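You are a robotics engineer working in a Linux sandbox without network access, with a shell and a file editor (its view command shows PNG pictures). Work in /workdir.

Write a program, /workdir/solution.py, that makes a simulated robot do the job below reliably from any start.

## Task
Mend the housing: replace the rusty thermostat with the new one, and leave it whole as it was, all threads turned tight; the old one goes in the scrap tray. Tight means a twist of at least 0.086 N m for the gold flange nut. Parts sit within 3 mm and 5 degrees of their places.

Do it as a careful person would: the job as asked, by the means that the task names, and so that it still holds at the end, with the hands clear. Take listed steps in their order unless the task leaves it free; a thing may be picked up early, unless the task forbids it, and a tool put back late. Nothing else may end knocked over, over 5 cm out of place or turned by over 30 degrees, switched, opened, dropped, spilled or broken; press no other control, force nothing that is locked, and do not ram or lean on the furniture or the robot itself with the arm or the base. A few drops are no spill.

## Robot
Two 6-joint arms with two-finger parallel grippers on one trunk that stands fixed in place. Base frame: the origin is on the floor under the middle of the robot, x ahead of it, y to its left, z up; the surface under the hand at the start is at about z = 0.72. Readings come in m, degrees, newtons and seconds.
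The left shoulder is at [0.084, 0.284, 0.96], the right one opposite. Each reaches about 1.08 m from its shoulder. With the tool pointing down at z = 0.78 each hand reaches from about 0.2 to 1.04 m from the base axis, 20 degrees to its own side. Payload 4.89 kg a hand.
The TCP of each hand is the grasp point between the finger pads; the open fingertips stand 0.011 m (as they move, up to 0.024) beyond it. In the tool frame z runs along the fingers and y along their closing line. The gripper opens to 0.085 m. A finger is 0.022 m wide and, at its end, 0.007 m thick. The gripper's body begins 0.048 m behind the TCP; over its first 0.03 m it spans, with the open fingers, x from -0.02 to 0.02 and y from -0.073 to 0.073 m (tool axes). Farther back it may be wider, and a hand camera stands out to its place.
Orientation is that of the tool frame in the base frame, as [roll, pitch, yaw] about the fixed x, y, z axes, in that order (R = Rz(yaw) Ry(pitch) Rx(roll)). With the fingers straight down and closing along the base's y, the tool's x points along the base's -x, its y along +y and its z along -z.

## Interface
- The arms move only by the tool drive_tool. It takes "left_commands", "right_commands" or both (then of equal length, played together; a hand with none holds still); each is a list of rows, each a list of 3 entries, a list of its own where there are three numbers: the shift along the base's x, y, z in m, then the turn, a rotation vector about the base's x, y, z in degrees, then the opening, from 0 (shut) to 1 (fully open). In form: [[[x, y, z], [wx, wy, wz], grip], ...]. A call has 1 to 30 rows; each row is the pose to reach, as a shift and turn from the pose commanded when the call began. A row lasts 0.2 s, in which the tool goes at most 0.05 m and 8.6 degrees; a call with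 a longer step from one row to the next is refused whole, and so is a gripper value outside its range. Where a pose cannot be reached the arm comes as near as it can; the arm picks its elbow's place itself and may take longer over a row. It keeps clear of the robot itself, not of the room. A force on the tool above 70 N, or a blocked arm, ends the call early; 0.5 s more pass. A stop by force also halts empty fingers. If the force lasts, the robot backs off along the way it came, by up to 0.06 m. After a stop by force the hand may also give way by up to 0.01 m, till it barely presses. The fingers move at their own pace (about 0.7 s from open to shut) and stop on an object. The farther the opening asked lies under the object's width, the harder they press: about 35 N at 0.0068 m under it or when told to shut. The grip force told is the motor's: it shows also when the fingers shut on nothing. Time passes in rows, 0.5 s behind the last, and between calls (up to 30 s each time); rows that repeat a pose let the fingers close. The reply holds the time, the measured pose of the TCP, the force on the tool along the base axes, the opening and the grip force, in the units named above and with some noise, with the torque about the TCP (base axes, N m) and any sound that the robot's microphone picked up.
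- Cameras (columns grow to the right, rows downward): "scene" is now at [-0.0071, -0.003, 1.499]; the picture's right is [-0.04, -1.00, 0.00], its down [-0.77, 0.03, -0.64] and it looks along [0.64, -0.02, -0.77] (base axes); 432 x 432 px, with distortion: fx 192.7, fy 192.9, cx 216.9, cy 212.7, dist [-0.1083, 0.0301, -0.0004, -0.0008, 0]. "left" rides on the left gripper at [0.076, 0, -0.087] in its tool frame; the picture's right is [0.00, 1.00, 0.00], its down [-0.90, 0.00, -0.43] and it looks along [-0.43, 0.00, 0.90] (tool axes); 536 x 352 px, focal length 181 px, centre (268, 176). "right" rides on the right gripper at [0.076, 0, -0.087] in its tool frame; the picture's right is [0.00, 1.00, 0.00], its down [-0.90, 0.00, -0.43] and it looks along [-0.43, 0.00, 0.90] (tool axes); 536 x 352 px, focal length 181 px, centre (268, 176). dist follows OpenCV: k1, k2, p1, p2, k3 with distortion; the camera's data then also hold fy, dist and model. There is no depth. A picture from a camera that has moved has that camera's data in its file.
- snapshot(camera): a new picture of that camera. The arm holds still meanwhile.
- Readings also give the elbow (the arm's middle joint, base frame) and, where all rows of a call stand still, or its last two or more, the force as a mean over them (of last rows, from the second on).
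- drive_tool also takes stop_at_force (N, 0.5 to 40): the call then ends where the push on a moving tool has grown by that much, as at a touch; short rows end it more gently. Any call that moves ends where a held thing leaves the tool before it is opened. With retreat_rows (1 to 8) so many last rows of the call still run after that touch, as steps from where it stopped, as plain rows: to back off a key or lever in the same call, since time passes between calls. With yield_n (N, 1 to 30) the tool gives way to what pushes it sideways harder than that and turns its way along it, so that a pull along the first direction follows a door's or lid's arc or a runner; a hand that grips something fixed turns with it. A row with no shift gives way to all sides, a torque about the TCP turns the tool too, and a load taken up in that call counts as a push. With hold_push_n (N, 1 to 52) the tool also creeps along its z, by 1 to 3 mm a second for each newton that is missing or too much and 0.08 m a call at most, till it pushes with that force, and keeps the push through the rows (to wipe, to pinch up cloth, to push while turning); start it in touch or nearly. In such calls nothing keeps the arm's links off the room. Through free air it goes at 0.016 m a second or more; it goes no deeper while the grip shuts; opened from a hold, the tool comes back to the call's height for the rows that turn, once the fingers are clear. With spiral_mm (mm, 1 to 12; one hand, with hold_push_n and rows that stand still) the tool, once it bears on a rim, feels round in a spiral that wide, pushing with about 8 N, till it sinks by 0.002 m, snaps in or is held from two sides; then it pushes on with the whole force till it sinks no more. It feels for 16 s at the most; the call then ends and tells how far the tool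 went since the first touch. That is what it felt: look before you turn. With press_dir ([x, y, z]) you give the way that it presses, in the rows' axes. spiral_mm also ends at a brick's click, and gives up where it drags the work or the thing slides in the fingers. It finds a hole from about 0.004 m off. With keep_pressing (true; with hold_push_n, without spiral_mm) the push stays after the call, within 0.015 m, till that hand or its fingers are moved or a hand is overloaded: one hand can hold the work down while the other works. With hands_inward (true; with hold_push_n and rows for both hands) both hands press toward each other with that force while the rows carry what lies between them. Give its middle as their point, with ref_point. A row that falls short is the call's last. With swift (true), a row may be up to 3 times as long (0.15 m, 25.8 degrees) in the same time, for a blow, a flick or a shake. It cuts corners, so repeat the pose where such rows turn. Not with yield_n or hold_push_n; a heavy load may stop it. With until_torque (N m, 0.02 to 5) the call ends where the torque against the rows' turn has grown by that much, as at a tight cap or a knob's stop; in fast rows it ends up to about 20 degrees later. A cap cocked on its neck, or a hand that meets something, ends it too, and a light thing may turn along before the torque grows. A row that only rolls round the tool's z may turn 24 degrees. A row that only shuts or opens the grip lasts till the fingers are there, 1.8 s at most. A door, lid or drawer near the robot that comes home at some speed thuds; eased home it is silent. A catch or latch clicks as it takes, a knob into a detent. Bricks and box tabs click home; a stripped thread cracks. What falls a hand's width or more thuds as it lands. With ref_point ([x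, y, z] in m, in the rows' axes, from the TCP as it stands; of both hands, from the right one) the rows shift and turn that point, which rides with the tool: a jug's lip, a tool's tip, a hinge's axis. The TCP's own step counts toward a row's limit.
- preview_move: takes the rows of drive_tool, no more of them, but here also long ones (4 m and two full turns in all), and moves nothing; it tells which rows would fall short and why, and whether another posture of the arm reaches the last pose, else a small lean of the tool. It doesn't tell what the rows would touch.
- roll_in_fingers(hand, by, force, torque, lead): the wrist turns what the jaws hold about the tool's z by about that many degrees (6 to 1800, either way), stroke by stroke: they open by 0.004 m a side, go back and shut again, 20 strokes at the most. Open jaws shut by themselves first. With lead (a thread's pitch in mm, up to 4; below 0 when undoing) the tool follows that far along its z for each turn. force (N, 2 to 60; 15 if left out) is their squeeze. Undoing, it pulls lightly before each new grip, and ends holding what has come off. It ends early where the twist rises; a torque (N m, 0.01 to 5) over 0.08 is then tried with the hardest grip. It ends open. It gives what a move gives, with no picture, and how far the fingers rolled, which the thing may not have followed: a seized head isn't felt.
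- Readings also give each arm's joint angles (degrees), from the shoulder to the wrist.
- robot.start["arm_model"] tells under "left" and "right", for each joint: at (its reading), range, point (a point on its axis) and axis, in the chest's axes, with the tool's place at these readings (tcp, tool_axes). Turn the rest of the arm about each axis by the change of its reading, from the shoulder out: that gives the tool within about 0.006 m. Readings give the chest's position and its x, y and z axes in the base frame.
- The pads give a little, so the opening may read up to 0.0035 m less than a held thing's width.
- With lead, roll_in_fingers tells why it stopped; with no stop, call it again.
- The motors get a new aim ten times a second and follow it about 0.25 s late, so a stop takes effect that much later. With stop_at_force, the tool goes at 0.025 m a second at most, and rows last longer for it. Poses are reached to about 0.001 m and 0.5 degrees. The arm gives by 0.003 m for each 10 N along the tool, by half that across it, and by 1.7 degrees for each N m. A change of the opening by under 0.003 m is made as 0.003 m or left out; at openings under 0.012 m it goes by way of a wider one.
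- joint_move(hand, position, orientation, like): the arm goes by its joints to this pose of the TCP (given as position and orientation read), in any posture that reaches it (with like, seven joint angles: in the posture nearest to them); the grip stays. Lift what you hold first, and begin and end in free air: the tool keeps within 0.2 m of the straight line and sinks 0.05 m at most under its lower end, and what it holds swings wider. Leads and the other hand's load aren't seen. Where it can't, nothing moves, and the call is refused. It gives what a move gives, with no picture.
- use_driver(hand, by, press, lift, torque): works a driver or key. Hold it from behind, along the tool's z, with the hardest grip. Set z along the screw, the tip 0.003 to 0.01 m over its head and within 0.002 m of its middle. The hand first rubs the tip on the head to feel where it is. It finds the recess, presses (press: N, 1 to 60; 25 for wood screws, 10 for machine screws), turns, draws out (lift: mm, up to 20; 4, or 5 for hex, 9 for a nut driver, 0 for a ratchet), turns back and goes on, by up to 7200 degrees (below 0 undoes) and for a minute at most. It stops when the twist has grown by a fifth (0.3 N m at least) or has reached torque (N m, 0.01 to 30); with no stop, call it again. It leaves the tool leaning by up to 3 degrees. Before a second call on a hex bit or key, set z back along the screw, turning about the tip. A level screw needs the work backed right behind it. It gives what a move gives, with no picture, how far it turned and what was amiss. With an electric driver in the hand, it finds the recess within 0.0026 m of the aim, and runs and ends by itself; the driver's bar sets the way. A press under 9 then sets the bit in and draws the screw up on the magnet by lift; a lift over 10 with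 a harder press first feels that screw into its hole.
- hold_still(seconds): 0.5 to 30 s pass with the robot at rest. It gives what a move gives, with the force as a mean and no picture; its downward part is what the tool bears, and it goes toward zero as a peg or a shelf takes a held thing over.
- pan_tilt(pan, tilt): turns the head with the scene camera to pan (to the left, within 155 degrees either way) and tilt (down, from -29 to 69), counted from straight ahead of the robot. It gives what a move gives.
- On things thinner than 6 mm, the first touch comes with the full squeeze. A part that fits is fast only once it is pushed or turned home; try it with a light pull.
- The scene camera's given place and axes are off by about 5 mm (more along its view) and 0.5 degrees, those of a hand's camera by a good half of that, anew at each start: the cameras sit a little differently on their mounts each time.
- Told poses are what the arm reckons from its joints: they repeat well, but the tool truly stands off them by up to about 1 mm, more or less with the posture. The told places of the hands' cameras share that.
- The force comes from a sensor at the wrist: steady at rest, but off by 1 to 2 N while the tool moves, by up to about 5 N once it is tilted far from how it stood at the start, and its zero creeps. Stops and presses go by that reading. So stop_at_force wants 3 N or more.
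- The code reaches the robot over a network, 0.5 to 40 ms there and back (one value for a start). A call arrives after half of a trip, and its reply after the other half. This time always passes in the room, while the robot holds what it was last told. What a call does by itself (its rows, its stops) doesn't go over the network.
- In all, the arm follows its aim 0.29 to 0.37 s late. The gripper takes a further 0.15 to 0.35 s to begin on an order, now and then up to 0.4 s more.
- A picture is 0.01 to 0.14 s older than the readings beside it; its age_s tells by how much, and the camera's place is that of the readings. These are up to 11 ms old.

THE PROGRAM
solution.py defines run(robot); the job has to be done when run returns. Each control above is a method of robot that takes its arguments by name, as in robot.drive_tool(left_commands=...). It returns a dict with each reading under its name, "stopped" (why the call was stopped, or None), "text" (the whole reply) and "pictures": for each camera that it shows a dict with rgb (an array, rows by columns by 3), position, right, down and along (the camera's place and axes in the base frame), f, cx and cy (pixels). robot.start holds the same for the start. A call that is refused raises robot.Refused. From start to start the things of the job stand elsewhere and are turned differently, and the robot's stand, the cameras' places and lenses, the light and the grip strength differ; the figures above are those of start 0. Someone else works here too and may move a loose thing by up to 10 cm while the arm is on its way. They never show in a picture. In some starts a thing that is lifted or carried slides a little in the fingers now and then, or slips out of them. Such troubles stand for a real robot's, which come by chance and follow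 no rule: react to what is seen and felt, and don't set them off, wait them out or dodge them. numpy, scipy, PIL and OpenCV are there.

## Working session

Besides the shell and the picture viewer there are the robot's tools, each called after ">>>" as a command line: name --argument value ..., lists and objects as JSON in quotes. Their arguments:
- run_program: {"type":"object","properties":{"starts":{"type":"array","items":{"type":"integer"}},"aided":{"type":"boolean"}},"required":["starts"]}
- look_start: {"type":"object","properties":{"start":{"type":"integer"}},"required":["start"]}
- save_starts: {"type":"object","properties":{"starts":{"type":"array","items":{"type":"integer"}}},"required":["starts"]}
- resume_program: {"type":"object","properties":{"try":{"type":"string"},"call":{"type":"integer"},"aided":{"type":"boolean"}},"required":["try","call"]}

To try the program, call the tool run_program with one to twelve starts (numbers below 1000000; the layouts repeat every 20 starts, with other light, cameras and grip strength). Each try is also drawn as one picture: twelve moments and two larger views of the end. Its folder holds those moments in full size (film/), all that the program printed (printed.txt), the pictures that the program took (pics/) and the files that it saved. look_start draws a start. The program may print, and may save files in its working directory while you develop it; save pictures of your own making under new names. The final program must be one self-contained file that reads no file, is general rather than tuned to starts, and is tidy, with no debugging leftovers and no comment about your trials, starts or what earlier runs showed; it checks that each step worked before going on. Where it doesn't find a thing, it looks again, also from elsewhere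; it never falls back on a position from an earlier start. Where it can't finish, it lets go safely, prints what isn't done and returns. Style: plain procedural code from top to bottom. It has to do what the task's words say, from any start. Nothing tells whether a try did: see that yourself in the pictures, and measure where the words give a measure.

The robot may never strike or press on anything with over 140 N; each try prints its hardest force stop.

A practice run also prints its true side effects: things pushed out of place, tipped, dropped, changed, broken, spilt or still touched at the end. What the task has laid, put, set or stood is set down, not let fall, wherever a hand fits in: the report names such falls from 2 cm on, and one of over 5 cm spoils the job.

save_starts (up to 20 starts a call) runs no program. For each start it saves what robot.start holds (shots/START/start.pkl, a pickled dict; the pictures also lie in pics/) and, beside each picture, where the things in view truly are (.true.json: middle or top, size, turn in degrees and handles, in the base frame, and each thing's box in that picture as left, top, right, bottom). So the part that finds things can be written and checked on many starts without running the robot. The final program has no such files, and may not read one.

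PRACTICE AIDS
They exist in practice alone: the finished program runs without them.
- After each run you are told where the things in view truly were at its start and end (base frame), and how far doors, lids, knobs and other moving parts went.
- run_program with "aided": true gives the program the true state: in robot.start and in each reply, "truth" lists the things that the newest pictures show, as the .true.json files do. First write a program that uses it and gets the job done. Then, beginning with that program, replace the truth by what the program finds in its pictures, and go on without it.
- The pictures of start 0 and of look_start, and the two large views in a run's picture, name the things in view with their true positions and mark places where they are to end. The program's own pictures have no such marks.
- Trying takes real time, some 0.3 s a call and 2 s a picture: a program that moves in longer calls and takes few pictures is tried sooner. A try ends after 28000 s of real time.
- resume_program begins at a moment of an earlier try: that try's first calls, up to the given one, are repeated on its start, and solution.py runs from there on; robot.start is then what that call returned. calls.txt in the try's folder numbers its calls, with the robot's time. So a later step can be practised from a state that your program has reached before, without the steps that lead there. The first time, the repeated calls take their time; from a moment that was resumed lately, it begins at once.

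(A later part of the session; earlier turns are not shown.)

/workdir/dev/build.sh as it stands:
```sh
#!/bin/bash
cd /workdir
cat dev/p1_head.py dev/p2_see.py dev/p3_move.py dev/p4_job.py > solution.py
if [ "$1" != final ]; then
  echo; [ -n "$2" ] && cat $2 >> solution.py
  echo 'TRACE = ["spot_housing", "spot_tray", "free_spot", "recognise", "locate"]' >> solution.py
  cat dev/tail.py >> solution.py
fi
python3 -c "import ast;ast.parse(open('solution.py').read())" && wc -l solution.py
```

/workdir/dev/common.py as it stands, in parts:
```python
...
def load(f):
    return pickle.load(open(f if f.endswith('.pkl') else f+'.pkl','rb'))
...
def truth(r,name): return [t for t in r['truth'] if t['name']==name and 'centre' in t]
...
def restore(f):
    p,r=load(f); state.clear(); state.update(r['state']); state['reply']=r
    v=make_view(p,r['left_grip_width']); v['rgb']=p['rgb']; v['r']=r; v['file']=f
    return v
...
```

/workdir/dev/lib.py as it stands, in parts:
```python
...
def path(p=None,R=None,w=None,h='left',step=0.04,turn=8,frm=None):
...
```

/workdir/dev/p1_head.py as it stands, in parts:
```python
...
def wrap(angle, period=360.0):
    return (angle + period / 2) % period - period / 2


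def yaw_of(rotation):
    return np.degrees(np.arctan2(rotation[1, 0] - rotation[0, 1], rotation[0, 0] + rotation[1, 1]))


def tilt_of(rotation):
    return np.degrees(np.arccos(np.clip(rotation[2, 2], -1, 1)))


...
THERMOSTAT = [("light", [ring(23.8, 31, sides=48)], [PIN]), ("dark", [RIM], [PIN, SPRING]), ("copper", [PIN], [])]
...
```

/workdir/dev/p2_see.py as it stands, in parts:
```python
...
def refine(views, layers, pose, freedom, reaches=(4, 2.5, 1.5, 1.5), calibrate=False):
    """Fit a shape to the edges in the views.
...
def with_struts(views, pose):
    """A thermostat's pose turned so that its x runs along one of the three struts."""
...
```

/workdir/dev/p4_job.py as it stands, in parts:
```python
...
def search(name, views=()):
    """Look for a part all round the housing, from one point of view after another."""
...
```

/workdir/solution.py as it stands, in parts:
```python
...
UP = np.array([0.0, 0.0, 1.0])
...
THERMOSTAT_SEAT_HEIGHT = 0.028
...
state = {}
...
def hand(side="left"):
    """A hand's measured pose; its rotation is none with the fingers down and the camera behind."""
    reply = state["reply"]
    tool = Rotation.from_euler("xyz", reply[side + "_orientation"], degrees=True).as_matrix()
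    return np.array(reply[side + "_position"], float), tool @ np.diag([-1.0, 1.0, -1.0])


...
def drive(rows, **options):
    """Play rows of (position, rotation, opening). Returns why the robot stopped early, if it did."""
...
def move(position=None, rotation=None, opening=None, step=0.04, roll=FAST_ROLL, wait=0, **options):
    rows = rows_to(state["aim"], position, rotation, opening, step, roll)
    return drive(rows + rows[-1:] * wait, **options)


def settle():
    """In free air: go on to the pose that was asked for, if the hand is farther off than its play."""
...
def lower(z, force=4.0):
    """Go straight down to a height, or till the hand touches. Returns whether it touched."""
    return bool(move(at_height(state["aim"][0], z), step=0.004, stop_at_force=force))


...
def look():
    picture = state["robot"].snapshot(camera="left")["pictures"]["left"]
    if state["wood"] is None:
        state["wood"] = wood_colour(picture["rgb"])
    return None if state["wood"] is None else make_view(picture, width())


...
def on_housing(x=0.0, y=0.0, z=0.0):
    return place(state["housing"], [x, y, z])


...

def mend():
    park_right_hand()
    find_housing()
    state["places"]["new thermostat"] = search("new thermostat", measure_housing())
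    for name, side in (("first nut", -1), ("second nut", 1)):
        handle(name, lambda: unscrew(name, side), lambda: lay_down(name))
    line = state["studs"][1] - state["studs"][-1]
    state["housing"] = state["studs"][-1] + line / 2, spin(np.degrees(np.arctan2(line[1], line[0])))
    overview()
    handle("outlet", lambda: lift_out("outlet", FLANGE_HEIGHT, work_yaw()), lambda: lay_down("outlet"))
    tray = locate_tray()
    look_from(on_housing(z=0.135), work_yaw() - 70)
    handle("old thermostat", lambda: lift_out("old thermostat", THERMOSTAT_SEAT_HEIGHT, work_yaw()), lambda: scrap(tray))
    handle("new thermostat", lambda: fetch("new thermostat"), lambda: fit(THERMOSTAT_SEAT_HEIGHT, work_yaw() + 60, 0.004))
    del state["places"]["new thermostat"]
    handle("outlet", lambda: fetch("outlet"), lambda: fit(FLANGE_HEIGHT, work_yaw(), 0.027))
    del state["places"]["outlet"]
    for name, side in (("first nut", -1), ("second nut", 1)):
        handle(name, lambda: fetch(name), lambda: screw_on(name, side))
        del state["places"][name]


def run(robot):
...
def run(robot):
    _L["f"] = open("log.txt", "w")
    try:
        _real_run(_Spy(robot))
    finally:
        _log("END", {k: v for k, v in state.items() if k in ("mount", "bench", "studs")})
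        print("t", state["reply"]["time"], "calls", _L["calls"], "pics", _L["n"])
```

```bash
cd /workdir; cat > dev/mkresume.py <<'E'
# usage: mkresume.py runs/X/vNNN.pkl body.py  -> builds solution.py that restores the state and runs body
import sys,pickle,base64,subprocess,re,os
f,body=sys.argv[1:3]
p,r=pickle.load(open(f,'rb'))
import numpy as np
def rep(x):
    if isinstance(x,np.ndarray): return 'np.array(%r)'%x.tolist()
    if isinstance(x,np.generic): return repr(x.item())
    if isinstance(x,dict): return '{'+', '.join('%r: %s'%(k,rep(v)) for k,v in x.items())+'}'
    if isinstance(x,tuple): return '('+''.join(rep(v)+', ' for v in x)+')'
    if isinstance(x,list): return '['+', '.join(rep(v) for v in x)+']'
    return repr(x)
st={k:v for k,v in r['state'].items() if k not in ('views',)}
open('dev/extra.py','w').write('\n\ndef mend():\n    state.update(%s)\n'%rep(st)+''.join('    '+l for l in open(body)))
subprocess.run(['dev/build.sh','dev','dev/extra.py'])
d=os.path.dirname(f); n=os.path.basename(f)[:4]
for l in open(d+'/log.txt'):
    if 'PIC '+n in l: print('try',os.path.basename(d),'call',l.split()[0][1:])
E
cat > dev/b1.py <<'E'
home = on_housing(z=THERMOSTAT_SEAT_HEIGHT + 0.067)
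rot = state["aim"][1]
for off in ((0, 0), (1.5, 0), (0, 2.0), (-2.5, -1), (0.3, 0.3)):
    move(home + [off[0] / 1000, off[1] / 1000, 0.008], rot)
    settle()
    lower(home[2] - 0.005)
    z0 = hand()[0] - home
    drive([state["aim"]] * 3, hold_push_n=6, spiral_mm=4)
    print(off, z0 * 1000, (hand()[0] - home) * 1000, state["reply"]["time"])
    print("   ", [l for l in state["reply"]["text"].split("\n") if not l.startswith(("left_", "right_", "chest", "head", "time"))])
    state["aim"] = hand() + (0.0,)
    look()
    move(hand()[0] + 0.006 * UP)
look()
E
python3 dev/mkresume.py runs/010_start9/v026.pkl dev/b1.py; head -c 600 runs/010_start9/calls.txt; grep -n "" runs/010_start9/calls.txt | sed -n '130,136p' | cut -c1-150
```

```text
1026 solution.py
try 010_start9 call 132
1 2.5 s drive_tool
2 5.6 s drive_tool
3 5.6 s snapshot
4 7.6 s drive_tool
5 7.6 s snapshot
6 11.0 s drive_tool
7 13.0 s drive_tool
8 13.9 s drive_tool
9 16.0 s drive_tool
10 18.5 s drive_tool
11 18.6 s snapshot
12 20.4 s drive_tool
13 20.4 s snapshot
14 22.2 s drive_tool
15 22.2 s snapshot
16 25.6 s drive_tool
17 26.5 s drive_tool
18 28.0 s drive_tool
19 29.5 s drive_tool
20 32.2 s drive_tool
21 36.8 s drive_tool
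22 39.6 s drive_tool
23 44.1 s drive_tool
24 46.9 s drive_tool
25 51.4 s drive_tool
26 54.1 s drive_tool
27 58.6 s drive_tool
28 61.3 s drive_tool
29 65.8 s drive_tool
30 68.5 s drive130:130 258.1 s snapshot
131:131 261.2 s drive_tool
132:132 261.2 s snapshot
133:133 262.1 s drive_tool
134:134 263.6 s drive_tool
135:135 264.9 s drive_tool
136:136 266.0 s drive_tool
```

>>> resume_program --try "010_start9" --call 132 --aided true

```text
start 9: the program ran to its end; ended at 328 s after 28 calls; force stops 0; side effects: ts new is still touched; picture: runs/011_start9/film.png
truly, at the start (base frame, m): new thermostat middle [0.581, -0.012, 0.745], turned -62.0 degrees; coolant outlet middle [0.704, 0.112, 0.809], turned -135.0 degrees; gold flange nut middle [0.668, 0.077, 0.799], turned -135.0 degrees; scrap tray top [0.467, -0.102, 0.724], turned -145.0 degrees; piston middle [0.727, 0.305, 0.733], turned 135.0 degrees; leaflet middle [0.8, -0.076, 0.853], turned -128.0 degrees; inner pad middle [0.779, 0.358, 0.728], turned -45.0 degrees; scrap tray middle [0.467, -0.102, 0.735], turned -145.0 degrees; dust boot middle [0.805, 0.221, 0.728], turned 135.0 degrees; outer pad middle [0.868, 0.269, 0.728], turned -43.0 degrees; green box left front ear middle [0.856, 0.47, 0.721], turned to -0.0 degrees (shut 90.0, open 0.0)
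truly, at the end (base frame, m): new thermostat middle [0.6, 0.075, 0.973], turned -58.0 degrees; coolant outlet middle [0.616, 0.221, 0.749], turned -135.0 degrees; gold flange nut middle [0.772, 0.268, 0.725], turned -15.0 degrees; gold flange nut middle [0.572, 0.1, 0.725], turned -15.0 degrees; rusty thermostat middle [0.47, -0.103, 0.749], turned -135.0 degrees; scrap tray top [0.467, -0.103, 0.724], turned -145.0 degrees; leaflet middle [0.8, -0.076, 0.853], turned -128.0 degrees; scrap tray middle [0.467, -0.103, 0.735], turned -145.0 degrees; dust boot middle [0.805, 0.221, 0.728], turned 135.0 degrees; piston middle [0.727, 0.305, 0.733], turned 135.0 degrees; outer pad middle [0.868, 0.269, 0.728], turned -43.0 degrees; grease tub middle [0.919, 0.173, 0.732], turned -135.0 degrees; inner pad middle [0.779, 0.358, 0.728], turned -45.0 degrees
truly, parts that move: green box left front ear turns from 90 (shut) to 0 (open) degrees: -0 at the start, -0 to -0 on the way, -0 at the end; green box inner wall turns from 90 (shut) to 0 (open) degrees: -0 at the start, -0 to -0 on the way, -0 at the end; green box wall top turns from 90 (shut) to 0 (open) degrees: -0 at the start, -0 to -0 on the way, -0 at the end; green box front wall turns from 90 (shut) to 0 (open) degrees: -0 at the start, -0 to -0 on the way, -0 at the end; green box right front ear turns from 90 (shut) to 0 (open) degrees: -0 at the start, -0 to -0 on the way, -0 at the end; green box left side turns from 90 (shut) to 0 (open) degrees: 0 at the start, 0 to 0 on the way, 0 at the end
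(0, 0) [ 0.475  -0.5375 -0.4   ] [-0.525   0.9625 -1.1   ] 271.0
    ["left joints allow a turn about the tool's z of: [200.0, -140.0]", 'the left tool went since the first touch: [-0.001, 0.0015, -0.0009]', 'stopped in row 3 (left hand): it sank and bears again, or is held from two sides; the commanded pose is now the measured one']
(1.5, 0) [1.475  0.0625 1.1   ] [ 0.975   1.2625 -2.5   ] 283.8
    ["left joints allow a turn about the tool's z of: [200.0, -140.0]", 'the left tool went since the first touch: [-0.0002, 0.0011, -0.0034]', 'stopped in row 3 (left hand): it sank and bears again, or is held from two sides; the commanded pose is now the measured one']
(0, 2.0) [-0.025   1.8625  0.4   ] [ 2.475   0.8625 -4.7   ] 298.1
    ["left joints allow a turn about the tool's z of: [200.0, -140.0]", 'the left tool went since the first touch: [0.0023, -0.0008, -0.0049]', 'stopped in row 3 (left hand): it sank and bears again, or is held from two sides; the commanded pose is now the measured one']
(-2.5, -1) [-2.625  -1.0375 -0.9   ] [ 2.375   0.8625 -5.    ] 314.5
    ["left joints allow a turn about the tool's z of: [200.0, -140.0]", 'the left tool went since the first touch: [0.0048, 0.0019, -0.0039]', 'stopped in row 3 (left hand): it sank and bears again, or is held from two sides; the commanded pose is now the measured one']
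(0.3, 0.3) [ 0.775   0.4625 -4.9   ] [ 2.375   0.7625 -5.    ] 323.8
    ["left joints allow a turn about the tool's z of: [200.0, -140.0]", 'the left tool went since the first touch: [0.0015, 0.0003, 0.0]', 'stopped in row 3 (left hand): it sank and bears again, or is held from two sides; the commanded pose is now the measured one']
t 327.5 calls 28 pics 7
```

```bash
cd /workdir; cut -c1-200 runs/011_start9/log.txt
```

```text
#1 t262.1  [0.7045, 0.1119, 0.8229] y15.1 F [0.1, 0.4, 0.2] Tz -0.01 w 0.0139 g 21.0  
#2 t263.6 lower [0.7042, 0.112, 0.8146] y15.1 F [0.0, 0.0, 1.4] Tz 0.01 w 0.0139 g 20.7 STOP stopped in row 4 (left hand): force; the commanded pose now lies on the row's line, as far along as the too
#3 t271.0  [0.7032, 0.1135, 0.8139] y15.6 F [1.5, -0.9, 0.8] Tz -0.01 w 0.0139 g 20.8 STOP stopped in row 3 (left hand): it sank and bears again, or is held from two sides; the commanded pose is now t
#4 PIC v001 look held=new thermostat new thermostat [0.703, 0.113, 0.774] y-8 t1 z0.748; coolant outlet [0.616, 0.221, 0.749] y-135 t0 z0.720; gold flange nut [0.772, 0.268, 0.725] y-15 t0 z0.720; gol
#5 t272.0  [0.7032, 0.1135, 0.8197] y15.6 F [0.2, 0.0, -0.8] Tz -0.03 w 0.0139 g 20.7  
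#6 t272.9  [0.7054, 0.1127, 0.8225] y15.1 F [-0.2, 0.3, -0.8] Tz -0.01 w 0.0139 g 20.4  
#7 t274.3 lower [0.7052, 0.1126, 0.8161] y15.1 F [-0.1, 0.1, 0.3] Tz -0.02 w 0.0139 g 20.4 STOP stopped in row 4 (left hand): force; the commanded pose now lies on the row's line, as far along as the 
#8 t283.8  [0.7047, 0.1138, 0.8125] y13.8 F [-0.2, -0.9, 1.7] Tz -0.06 w 0.0136 g 21.1 STOP stopped in row 3 (left hand): it sank and bears again, or is held from two sides; the commanded pose is now 
#9 PIC v002 look held=new thermostat new thermostat [0.704, 0.113, 0.774] y-2 t0 z0.748
#10 t284.7  [0.7049, 0.1138, 0.8182] y13.9 F [0.4, 1.4, -0.6] Tz -0.02 w 0.0136 g 20.8  
#11 t285.8  [0.7041, 0.1146, 0.8222] y14.8 F [0.0, 0.0, -0.6] Tz -0.02 w 0.0136 g 21.0  
#12 t287.2 lower [0.7037, 0.1144, 0.8154] y14.8 F [0.1, 0.2, 0.0] Tz 0.0 w 0.0136 g 20.9 STOP stopped in row 4 (left hand): force; the commanded pose now lies on the row's line, as far along as the to
#13 t298.1  [0.7062, 0.1134, 0.8103] y16.9 F [0.5, 0.9, 0.2] Tz -0.03 w 0.0136 g 20.6 STOP stopped in row 3 (left hand): it sank and bears again, or is held from two sides; the commanded pose is now t
#14 PIC v003 look held=new thermostat new thermostat [0.704, 0.113, 0.774] y4 t0 z0.748
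#15 t299.1  [0.7061, 0.1133, 0.8159] y16.9 F [-0.3, 0.6, -0.8] Tz -0.03 w 0.0136 g 21.1  
#16 t300.2  [0.7013, 0.1115, 0.8229] y15.0 F [0.3, 0.7, -0.5] Tz -0.02 w 0.0136 g 20.7  
#17 t301.8 lower [0.7011, 0.1115, 0.8141] y15.0 F [0.2, 0.2, 0.8] Tz 0.0 w 0.0136 g 20.8 STOP stopped in row 4 (left hand): force; the commanded pose now lies on the row's line, as far along as the to
#18 t314.5  [0.7061, 0.1134, 0.81] y16.0 F [-1.3, 0.0, 1.4] Tz -0.01 w 0.0136 g 20.9 STOP stopped in row 3 (left hand): it sank and bears again, or is held from two sides; the commanded pose is now th
#19 PIC v004 look held=new thermostat new thermostat [0.704, 0.113, 0.774] y3 t0 z0.748
#20 t315.4  [0.7061, 0.1133, 0.816] y16.0 F [0.0, 0.8, -0.7] Tz -0.03 w 0.0136 g 20.8  
#21 t316.5  [0.7046, 0.1128, 0.8231] y15.1 F [0.1, 0.8, -0.7] Tz -0.02 w 0.0136 g 21.0  
#22 t318.3 lower [0.7045, 0.113, 0.8101] y15.1 F [-0.2, 0.7, 1.3] Tz 0.0 w 0.0136 g 21.1 STOP stopped in row 4 (left hand): force; the commanded pose now lies on the row's line, as far along as the to
#23 t323.8  [0.7061, 0.1133, 0.81] y16.0 F [-1.0, 0.4, 2.0] Tz -0.02 w 0.0136 g 20.4 STOP stopped in row 3 (left hand): it sank and bears again, or is held from two sides; the commanded pose is now th
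#24 PIC v005 look held=new thermostat new thermostat [0.704, 0.113, 0.773] y3 t0 z0.748
#25 t324.7  [0.7059, 0.1135, 0.8162] y16.0 F [0.2, 0.2, -0.5] Tz -0.02 w 0.0136 g 20.9  
#26 PIC v006 look held=new thermostat new thermostat [0.704, 0.113, 0.78] y3 t0 z0.754
#27 t327.5 overview>look_from>travel [0.6011, 0.0735, 1.0101] y-44.9 F [-0.1, 0.3, -1.0] Tz -0.02 w 0.0136 g 21.2  
#28 PIC v007 overview>look_from>look held=new thermostat new thermostat [0.6, 0.075, 0.973] y-58 t0 z0.948; rusty thermostat [0.47, -0.103, 0.749] y-135 t0 z0.724
END {'mount': array([ 0.6305, -0.7079, -4.7072,  0.0169,  0.1221,  0.1139]), 'bench': 0.72, 'studs': {-1: array([0.6684, 0.0772, 0.72  ]), 1: array([0.7391, 0.1479, 0.72  ])}}
```

```bash
cd /workdir; cat > dev/t10.py <<'E'
from common import *
import re
for d in sorted(glob.glob('runs/009_*')+glob.glob('runs/010_*')):
    fs=sorted(glob.glob(d+'/v*.pkl')); W=[load(f)[1]['where'] for f in fs]
    i=W.index('look_from>look')
    vs=[restore(f) for f in fs[i:i+2]]
    pose=(on_housing(z=THERMOSTAT_SEAT_HEIGHT),state['housing'][1])
    t=truth(vs[0]['r'],'rusty thermostat')[0]
    out=[wrap(yaw_of(with_struts(x,pose)[1])-t['yaw'],120) for x in (vs[:1],vs[1:],vs)]
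    # new thermostat after release
    j=W.index('handle>fit>look'); v=restore(fs[j]); t2=truth(v['r'],'new thermostat')[0]
    p2,s=refine([v],THERMOSTAT,pose,[3,3,3,3,3,0])
    # touch heights
    L=open(d+'/log.txt').read().split('\n')
    zs=[]
    for k,l in enumerate(L):
        if 'seat>lower' in l:
            z=float(re.search(r', ([\d.]+)\] y',l).group(1))
            zf=[float(re.search(r', ([\d.]+)\] y',m).group(1)) for m in L[:k] if 'fetch>shut_on' in m][-1]
            dz=(z-zf)*1000; zs.append(round(dz-min((28,60,81.2),key=lambda h:abs(h-dz)),1))
    print(d[5:],'housing',round(yaw_of(state['housing'][1]),1),'rusty',t['yaw'],np.round(out,1),'| new',round(wrap(yaw_of(with_struts([v],p2)[1])-t2['yaw'],120),1),np.round((p2[0]-pose[0])*1000,1),round(tilt_of(p2[1]),1),round(s,2),zs[:6])
E
python3 dev/t10.py
```

```text
009_start1 housing 45.0 rusty -135.0 [ 0. -4. -2.] | new 2.0 [-0.2  0.9  2.1] 0.3 0.92 [-0.1, -0.3, 0.6, 0.5]
009_start2 housing 45.0 rusty -135.0 [-0. -0. -0.] | new 3.0 [-0.6  1.1  1.3] 1.2 0.93 [2.5, 3.3, 3.0, 1.3, -0.0, 0.3]
009_start3 housing 44.9 rusty -135.0 [-0.1 -0.1 -0.1] | new 1.9 [-0.1  0.1  1.9] 0.7 0.87 [-0.5, -0.1, 0.4, -0.5]
009_start4 housing 45.1 rusty -135.0 [0.1 0.1 0.1] | new 3.1 [-0.8 -0.   2.5] 0.4 0.89 [0.0, -0.2, 0.6, 0.3]
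010_start10 housing 44.9 rusty -135.0 [ 1.9 -2.1 -0.1] | new 2.9 [0.5 0.2 0.9] 1.2 0.81 [-0.3, 5.1, 4.9, 5.4, 5.3, 4.9]
010_start11 housing 44.9 rusty -135.0 [-0.1 -0.1 -0.1] | new 3.9 [-0.4  0.3  2.2] 1.3 0.92 [-0.1, -0.1, 0.7, 0.1]
010_start12 housing 45.1 rusty -135.0 [-1.9 -3.9 -1.9] | new 2.1 [0.5 0.2 1.7] 1.0 0.93 [-0.1, 0.0, 0.4, -0.0]
010_start5 housing 45.0 rusty -135.0 [ 2. -0.  2.] | new 5.0 [-0.   0.4  1.5] 1.0 0.8 [-0.1, 0.2, 0.5, 0.5]
010_start6 housing 45.0 rusty -135.0 [0. 0. 0.] | new 5.0 [-0.4  0.4  1.8] 1.5 0.92 [0.1, 0.1, 0.1, 0.4]
010_start7 housing 45.0 rusty -135.0 [0. 0. 0.] | new 3.0 [-0.4 -0.2  1.4] 1.1 0.92 [-0.1, -2.2, 0.5, 0.4]
010_start8 housing 45.0 rusty -135.0 [ 0. -4. -2.] | new 1.0 [-0.2  1.4  1.7] 1.6 0.9 [0.3, 0.1, 0.3, 0.2]
010_start9 housing 45.0 rusty -135.0 [-0.  2.  2.] | new 4.0 [-0.2  0.1  0.8] 1.5 0.88 [-0.0, -0.3, 0.5, 0.5]
```

```bash
cd /workdir; grep -n -A14 "fetch>look held=outlet" runs/010_start7/log.txt | cut -c1-190; grep -B4 "fetch>look held=outlet" runs/010_start7/log.txt | cut -c1-190; grep -A34 "screw_on>seat>look" runs/010_start7/log.txt | head -44 | cut -c1-150
```

```text
168:#148 PIC v030 handle>fetch>look held=outlet coolant outlet [0.489, 0.147, 0.759] y-135 t0 z0.730
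169-#149 t280.5 handle>fit>seat>carry>travel [0.6678, 0.1478, 0.8714] y-44.9 F [-0.9, 0.0, -0.7] Tz -0.01 w 0.0329 g 33.1  
170-#150 PIC v031 handle>fit>seat>look held=outlet coolant outlet [0.668, 0.148, 0.846] y-135 t0 z0.817
171-#151 t281.5 handle>fit>seat [0.6683, 0.1479, 0.8648] y-44.9 F [-0.4, -0.2, 0.0] Tz 0.01 w 0.0329 g 34.3  
172-#152 t284.1 handle>fit>seat>lower [0.6685, 0.1478, 0.8326] y-44.9 F [-0.8, 0.0, 1.6] Tz 0.01 w 0.0329 g 33.9 STOP stopped in row 9 (left hand): force; the commanded pose now lies on the 
173-#153 t285.4 handle>fit>let_go [0.6685, 0.1478, 0.8326] y-44.9 F [-0.6, 0.2, 0.9] Tz 0.01 w 0.052 g 0.1  
174-#154 t286.7 handle>fit [0.6685, 0.1479, 0.8775] y-44.9 F [0.6, 0.5, 0.0] Tz 0.0 w 0.052 g 0.1  
175-#155 PIC v032 handle>fit>look held=None coolant outlet [0.669, 0.148, 0.809] y-135 t0 z0.780
176-#156 t290.2 handle>fetch>locate>travel [0.5761, 0.0553, 0.8069] y25.0 F [-0.6, 0.7, 0.5] Tz -0.01 w 0.026 g 0.0  
177-#157 PIC v033 handle>fetch>locate>look held=None 
178-#158 t291.7 handle>fetch>locate [0.5769, 0.0555, 0.787] y-45.1 F [-0.1, 0.5, 0.2] Tz 0.03 w 0.026 g 0.1  
179-#159 PIC v034 handle>fetch>locate>look held=None 
180-   = recognise first nut [0.578  0.0555 0.7198] y40.0 t0.0
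181-   = recognise first nut [0.5778 0.0541 0.7198] y20.0 t0.0
182-   = recognise first nut [0.5778 0.0549 0.7198] y0.0 t0.0
#144 t272.9 handle>fetch>take>shut_on [0.489, 0.1464, 0.7747] y45.0 F [-0.8, 0.5, 2.4] Tz 0.0 w 0.0329 g 33.5  
#145 t275.0 handle>fetch [0.489, 0.1466, 0.7748] y-44.9 F [0.2, 0.4, 0.2] Tz 0.01 w 0.0421 g 0.0  
#146 t277.1 handle>fetch>shut_on [0.4889, 0.1465, 0.7748] y-44.9 F [0.0, 0.0, 0.1] Tz 0.0 w 0.0329 g 33.9  
#147 t278.0 handle>fetch [0.4885, 0.1468, 0.7844] y-44.9 F [-0.1, 0.5, -0.5] Tz -0.01 w 0.0329 g 34.4  
#148 PIC v030 handle>fetch>look held=outlet coolant outlet [0.489, 0.147, 0.759] y-135 t0 z0.730
#168 PIC v036 handle>screw_on>seat>look held=first nut gold flange nut [0.633, 0.113, 0.821] y-15 t0 z0.816
#169 t303.4 handle>screw_on>seat [0.6331, 0.1127, 0.8357] y-45.0 F [-0.3, 0.3, 0.7] Tz 0.01 w 0.0129 g 33.7  
#170 t304.8 handle>screw_on>seat>lower [0.6332, 0.1118, 0.8288] y-45.0 F [-0.9, 1.2, 1.8] Tz 0.01 w 0.0129 g 33.2 STOP stopped in row 4 (left hand): f
#171 t306.1 handle>screw_on>let_go [0.6332, 0.1118, 0.8288] y-45.0 F [-0.7, 1.2, 0.9] Tz 0.01 w 0.0221 g 0.0  
#172 t309.1 handle>screw_on>regrip [0.6329, 0.1127, 0.8277] y75.0 F [-2.1, 0.9, 0.8] Tz 0.02 w 0.0129 g 33.6  
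#173 t311.8 handle>screw_on [0.6323, 0.1124, 0.827] y-164.7 F [-0.1, -0.3, 0.8] Tz 0.02 w 0.0129 g 33.4  
#174 t316.5 handle>screw_on>regrip [0.6327, 0.1125, 0.8271] y75.1 F [-0.6, -0.2, 0.3] Tz 0.0 w 0.0129 g 33.9  
#175 t320.3 handle>screw_on [0.6329, 0.1124, 0.8261] y-164.8 F [0.3, 0.1, -1.8] Tz -0.01 w 0.0129 g 33.6  
#176 t324.9 handle>screw_on>regrip [0.6327, 0.1122, 0.8272] y75.0 F [1.4, 0.4, 1.5] Tz 0.01 w 0.0129 g 33.6  
#177 t327.8 handle>screw_on [0.6333, 0.1127, 0.8265] y-165.0 F [0.3, -0.2, 0.5] Tz 0.02 w 0.0129 g 33.8  
#178 t333.4 handle>screw_on>regrip [0.6329, 0.1127, 0.8266] y75.3 F [-0.6, 0.7, 3.5] Tz 0.02 w 0.0129 g 33.3  
#179 t336.2 handle>screw_on [0.633, 0.1125, 0.8257] y-165.1 F [0.6, 0.5, 0.5] Tz 0.02 w 0.0129 g 33.7  
#180 t340.9 handle>screw_on>regrip [0.6329, 0.1124, 0.8246] y75.2 F [-0.7, 0.3, 0.8] Tz 0.01 w 0.0129 g 34.6  
#181 t343.8 handle>screw_on [0.6331, 0.1127, 0.824] y-164.8 F [0.1, 0.7, 0.4] Tz 0.02 w 0.0129 g 33.3  
#182 t348.2 handle>screw_on>regrip [0.6329, 0.1125, 0.8236] y75.1 F [1.0, 0.7, 0.6] Tz 0.01 w 0.0129 g 34.1  
#183 t352.0 handle>screw_on [0.6329, 0.1124, 0.8226] y-164.9 F [0.4, 0.4, -1.7] Tz -0.01 w 0.0129 g 33.6  
#184 t357.8 handle>screw_on>regrip [0.6329, 0.1123, 0.8241] y75.0 F [-0.9, 0.8, 3.5] Tz -0.01 w 0.0129 g 33.7  
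#185 t360.6 handle>screw_on [0.633, 0.1125, 0.8232] y-164.7 F [0.3, 0.5, 0.2] Tz 0.03 w 0.0129 g 34.0  
#186 t365.3 handle>screw_on>regrip [0.6329, 0.1122, 0.8225] y75.4 F [-0.2, 1.3, 0.6] Tz 0.03 w 0.0129 g 33.9  
#187 t369.1 handle>screw_on [0.6331, 0.1126, 0.8216] y-164.7 F [-0.2, 0.8, 0.5] Tz -0.01 w 0.0129 g 34.3  
#188 t374.6 handle>screw_on>regrip [0.6328, 0.1128, 0.8226] y75.0 F [-0.1, 0.7, 3.1] Tz 0.03 w 0.0129 g 33.6  
#189 t381.3 handle>screw_on [0.6327, 0.1125, 0.8218] y-157.4 F [0.1, 0.0, 0.2] Tz 0.02 w 0.0129 g 34.4  
#190 t382.1 handle>screw_on [0.6327, 0.1125, 0.8218] y-164.7 F [-0.1, 0.6, 0.4] Tz 0.06 w 0.0129 g 34.0  
#191 t386.8 handle>screw_on>regrip [0.6327, 0.1124, 0.8214] y75.1 F [-0.2, -0.2, -0.2] Tz 0.02 w 0.0131 g 33.6  
#192 t388.0 handle>screw_on [0.6327, 0.1124, 0.8214] y63.8 F [-0.3, 0.4, 1.1] Tz -0.12 w 0.0131 g 33.6 STOP stopped in row 3 (left hand): the torque g
#193 t389.2 handle>screw_on>tighten [0.6327, 0.1124, 0.8214] y62.0 F [0.8, 0.3, 0.8] Tz 0.08 w 0.0131 g 33.4  
#194 t390.3 handle>screw_on>tighten [0.6327, 0.1124, 0.8214] y59.5 F [-0.4, 0.3, 0.7] Tz 0.15 w 0.0131 g 33.9  
#195 t391.4 handle>screw_on>tighten [0.6327, 0.1124, 0.8214] y58.2 F [0.3, -0.1, 0.4] Tz 0.13 w 0.0131 g 33.6  
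#196 t392.4 handle>screw_on>tighten [0.6327, 0.1124, 0.8214] y57.2 F [-0.8, -0.6, 0.4] Tz 0.14 w 0.0131 g 34.0  
#197 t393.5 handle>screw_on>tighten [0.6326, 0.1124, 0.8214] y55.9 F [0.8, 0.0, 0.3] Tz 0.12 w 0.0131 g 34.3  
#198 t394.6 handle>screw_on>tighten [0.6326, 0.1124, 0.8214] y53.6 F [-0.1, -0.1, 0.4] Tz 0.2 w 0.0131 g 33.8  
#199 t396.3 handle>screw_on [0.6329, 0.1122, 0.8566] y53.1 F [-0.4, 0.2, -0.5] Tz 0.02 w 0.0223 g 0.1  
#200 PIC v037 handle>screw_on>look held=None gold flange nut [0.633, 0.112, 0.799] y-34 t0 z0.794
#201 t399.4 handle>fetch>locate>travel [0.7369, 0.3031, 0.807] y25.1 F [0.7, 0.2, 0.8] Tz 0.0 w 0.0265 g 0.0  
#202 PIC v038 handle>fetch>locate>look held=None 
--
#213 PIC v041 handle>screw_on>seat>look held=second nut gold flange nut [0.704, 0.184, 0.821] y-15 t1 z0.816
#214 t413.2 handle>screw_on>seat [0.7036, 0.1834, 0.8359] y-44.6 F [-0.7, 0.6, 0.1] Tz 0.03 w 0.0129 g 34.0  
#215 t414.7 handle>screw_on>seat>lower [0.7036, 0.183, 0.8289] y-44.6 F [-0.1, 0.0, 1.2] Tz 0.0 w 0.0129 g 33.0 STOP stopped in row 4 (left hand): for
#216 t415.7 handle>screw_on>let_go [0.7036, 0.183, 0.8289] y-44.6 F [-0.3, 0.2, 0.7] Tz 0.0 w 0.0221 g 0.0  
#217 t418.6 handle>screw_on>regrip [0.7038, 0.183, 0.8277] y75.5 F [-0.2, 0.1, 0.6] Tz 0.03 w 0.0129 g 33.8  
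#218 t422.2 handle>screw_on [0.7039, 0.1833, 0.8269] y-164.3 F [0.0, 0.2, -2.0] Tz 0.01 w 0.0129 g 34.1  
#219 t426.8 handle>screw_on>regrip [0.7037, 0.1834, 0.8284] y75.7 F [-2.3, 1.5, 0.2] Tz 0.01 w 0.0129 g 34.4  
#220 t429.8 handle>screw_on [0.7034, 0.1834, 0.8275] y-164.5 F [0.1, 0.2, 0.3] Tz -0.03 w 0.0129 g 33.8  
```

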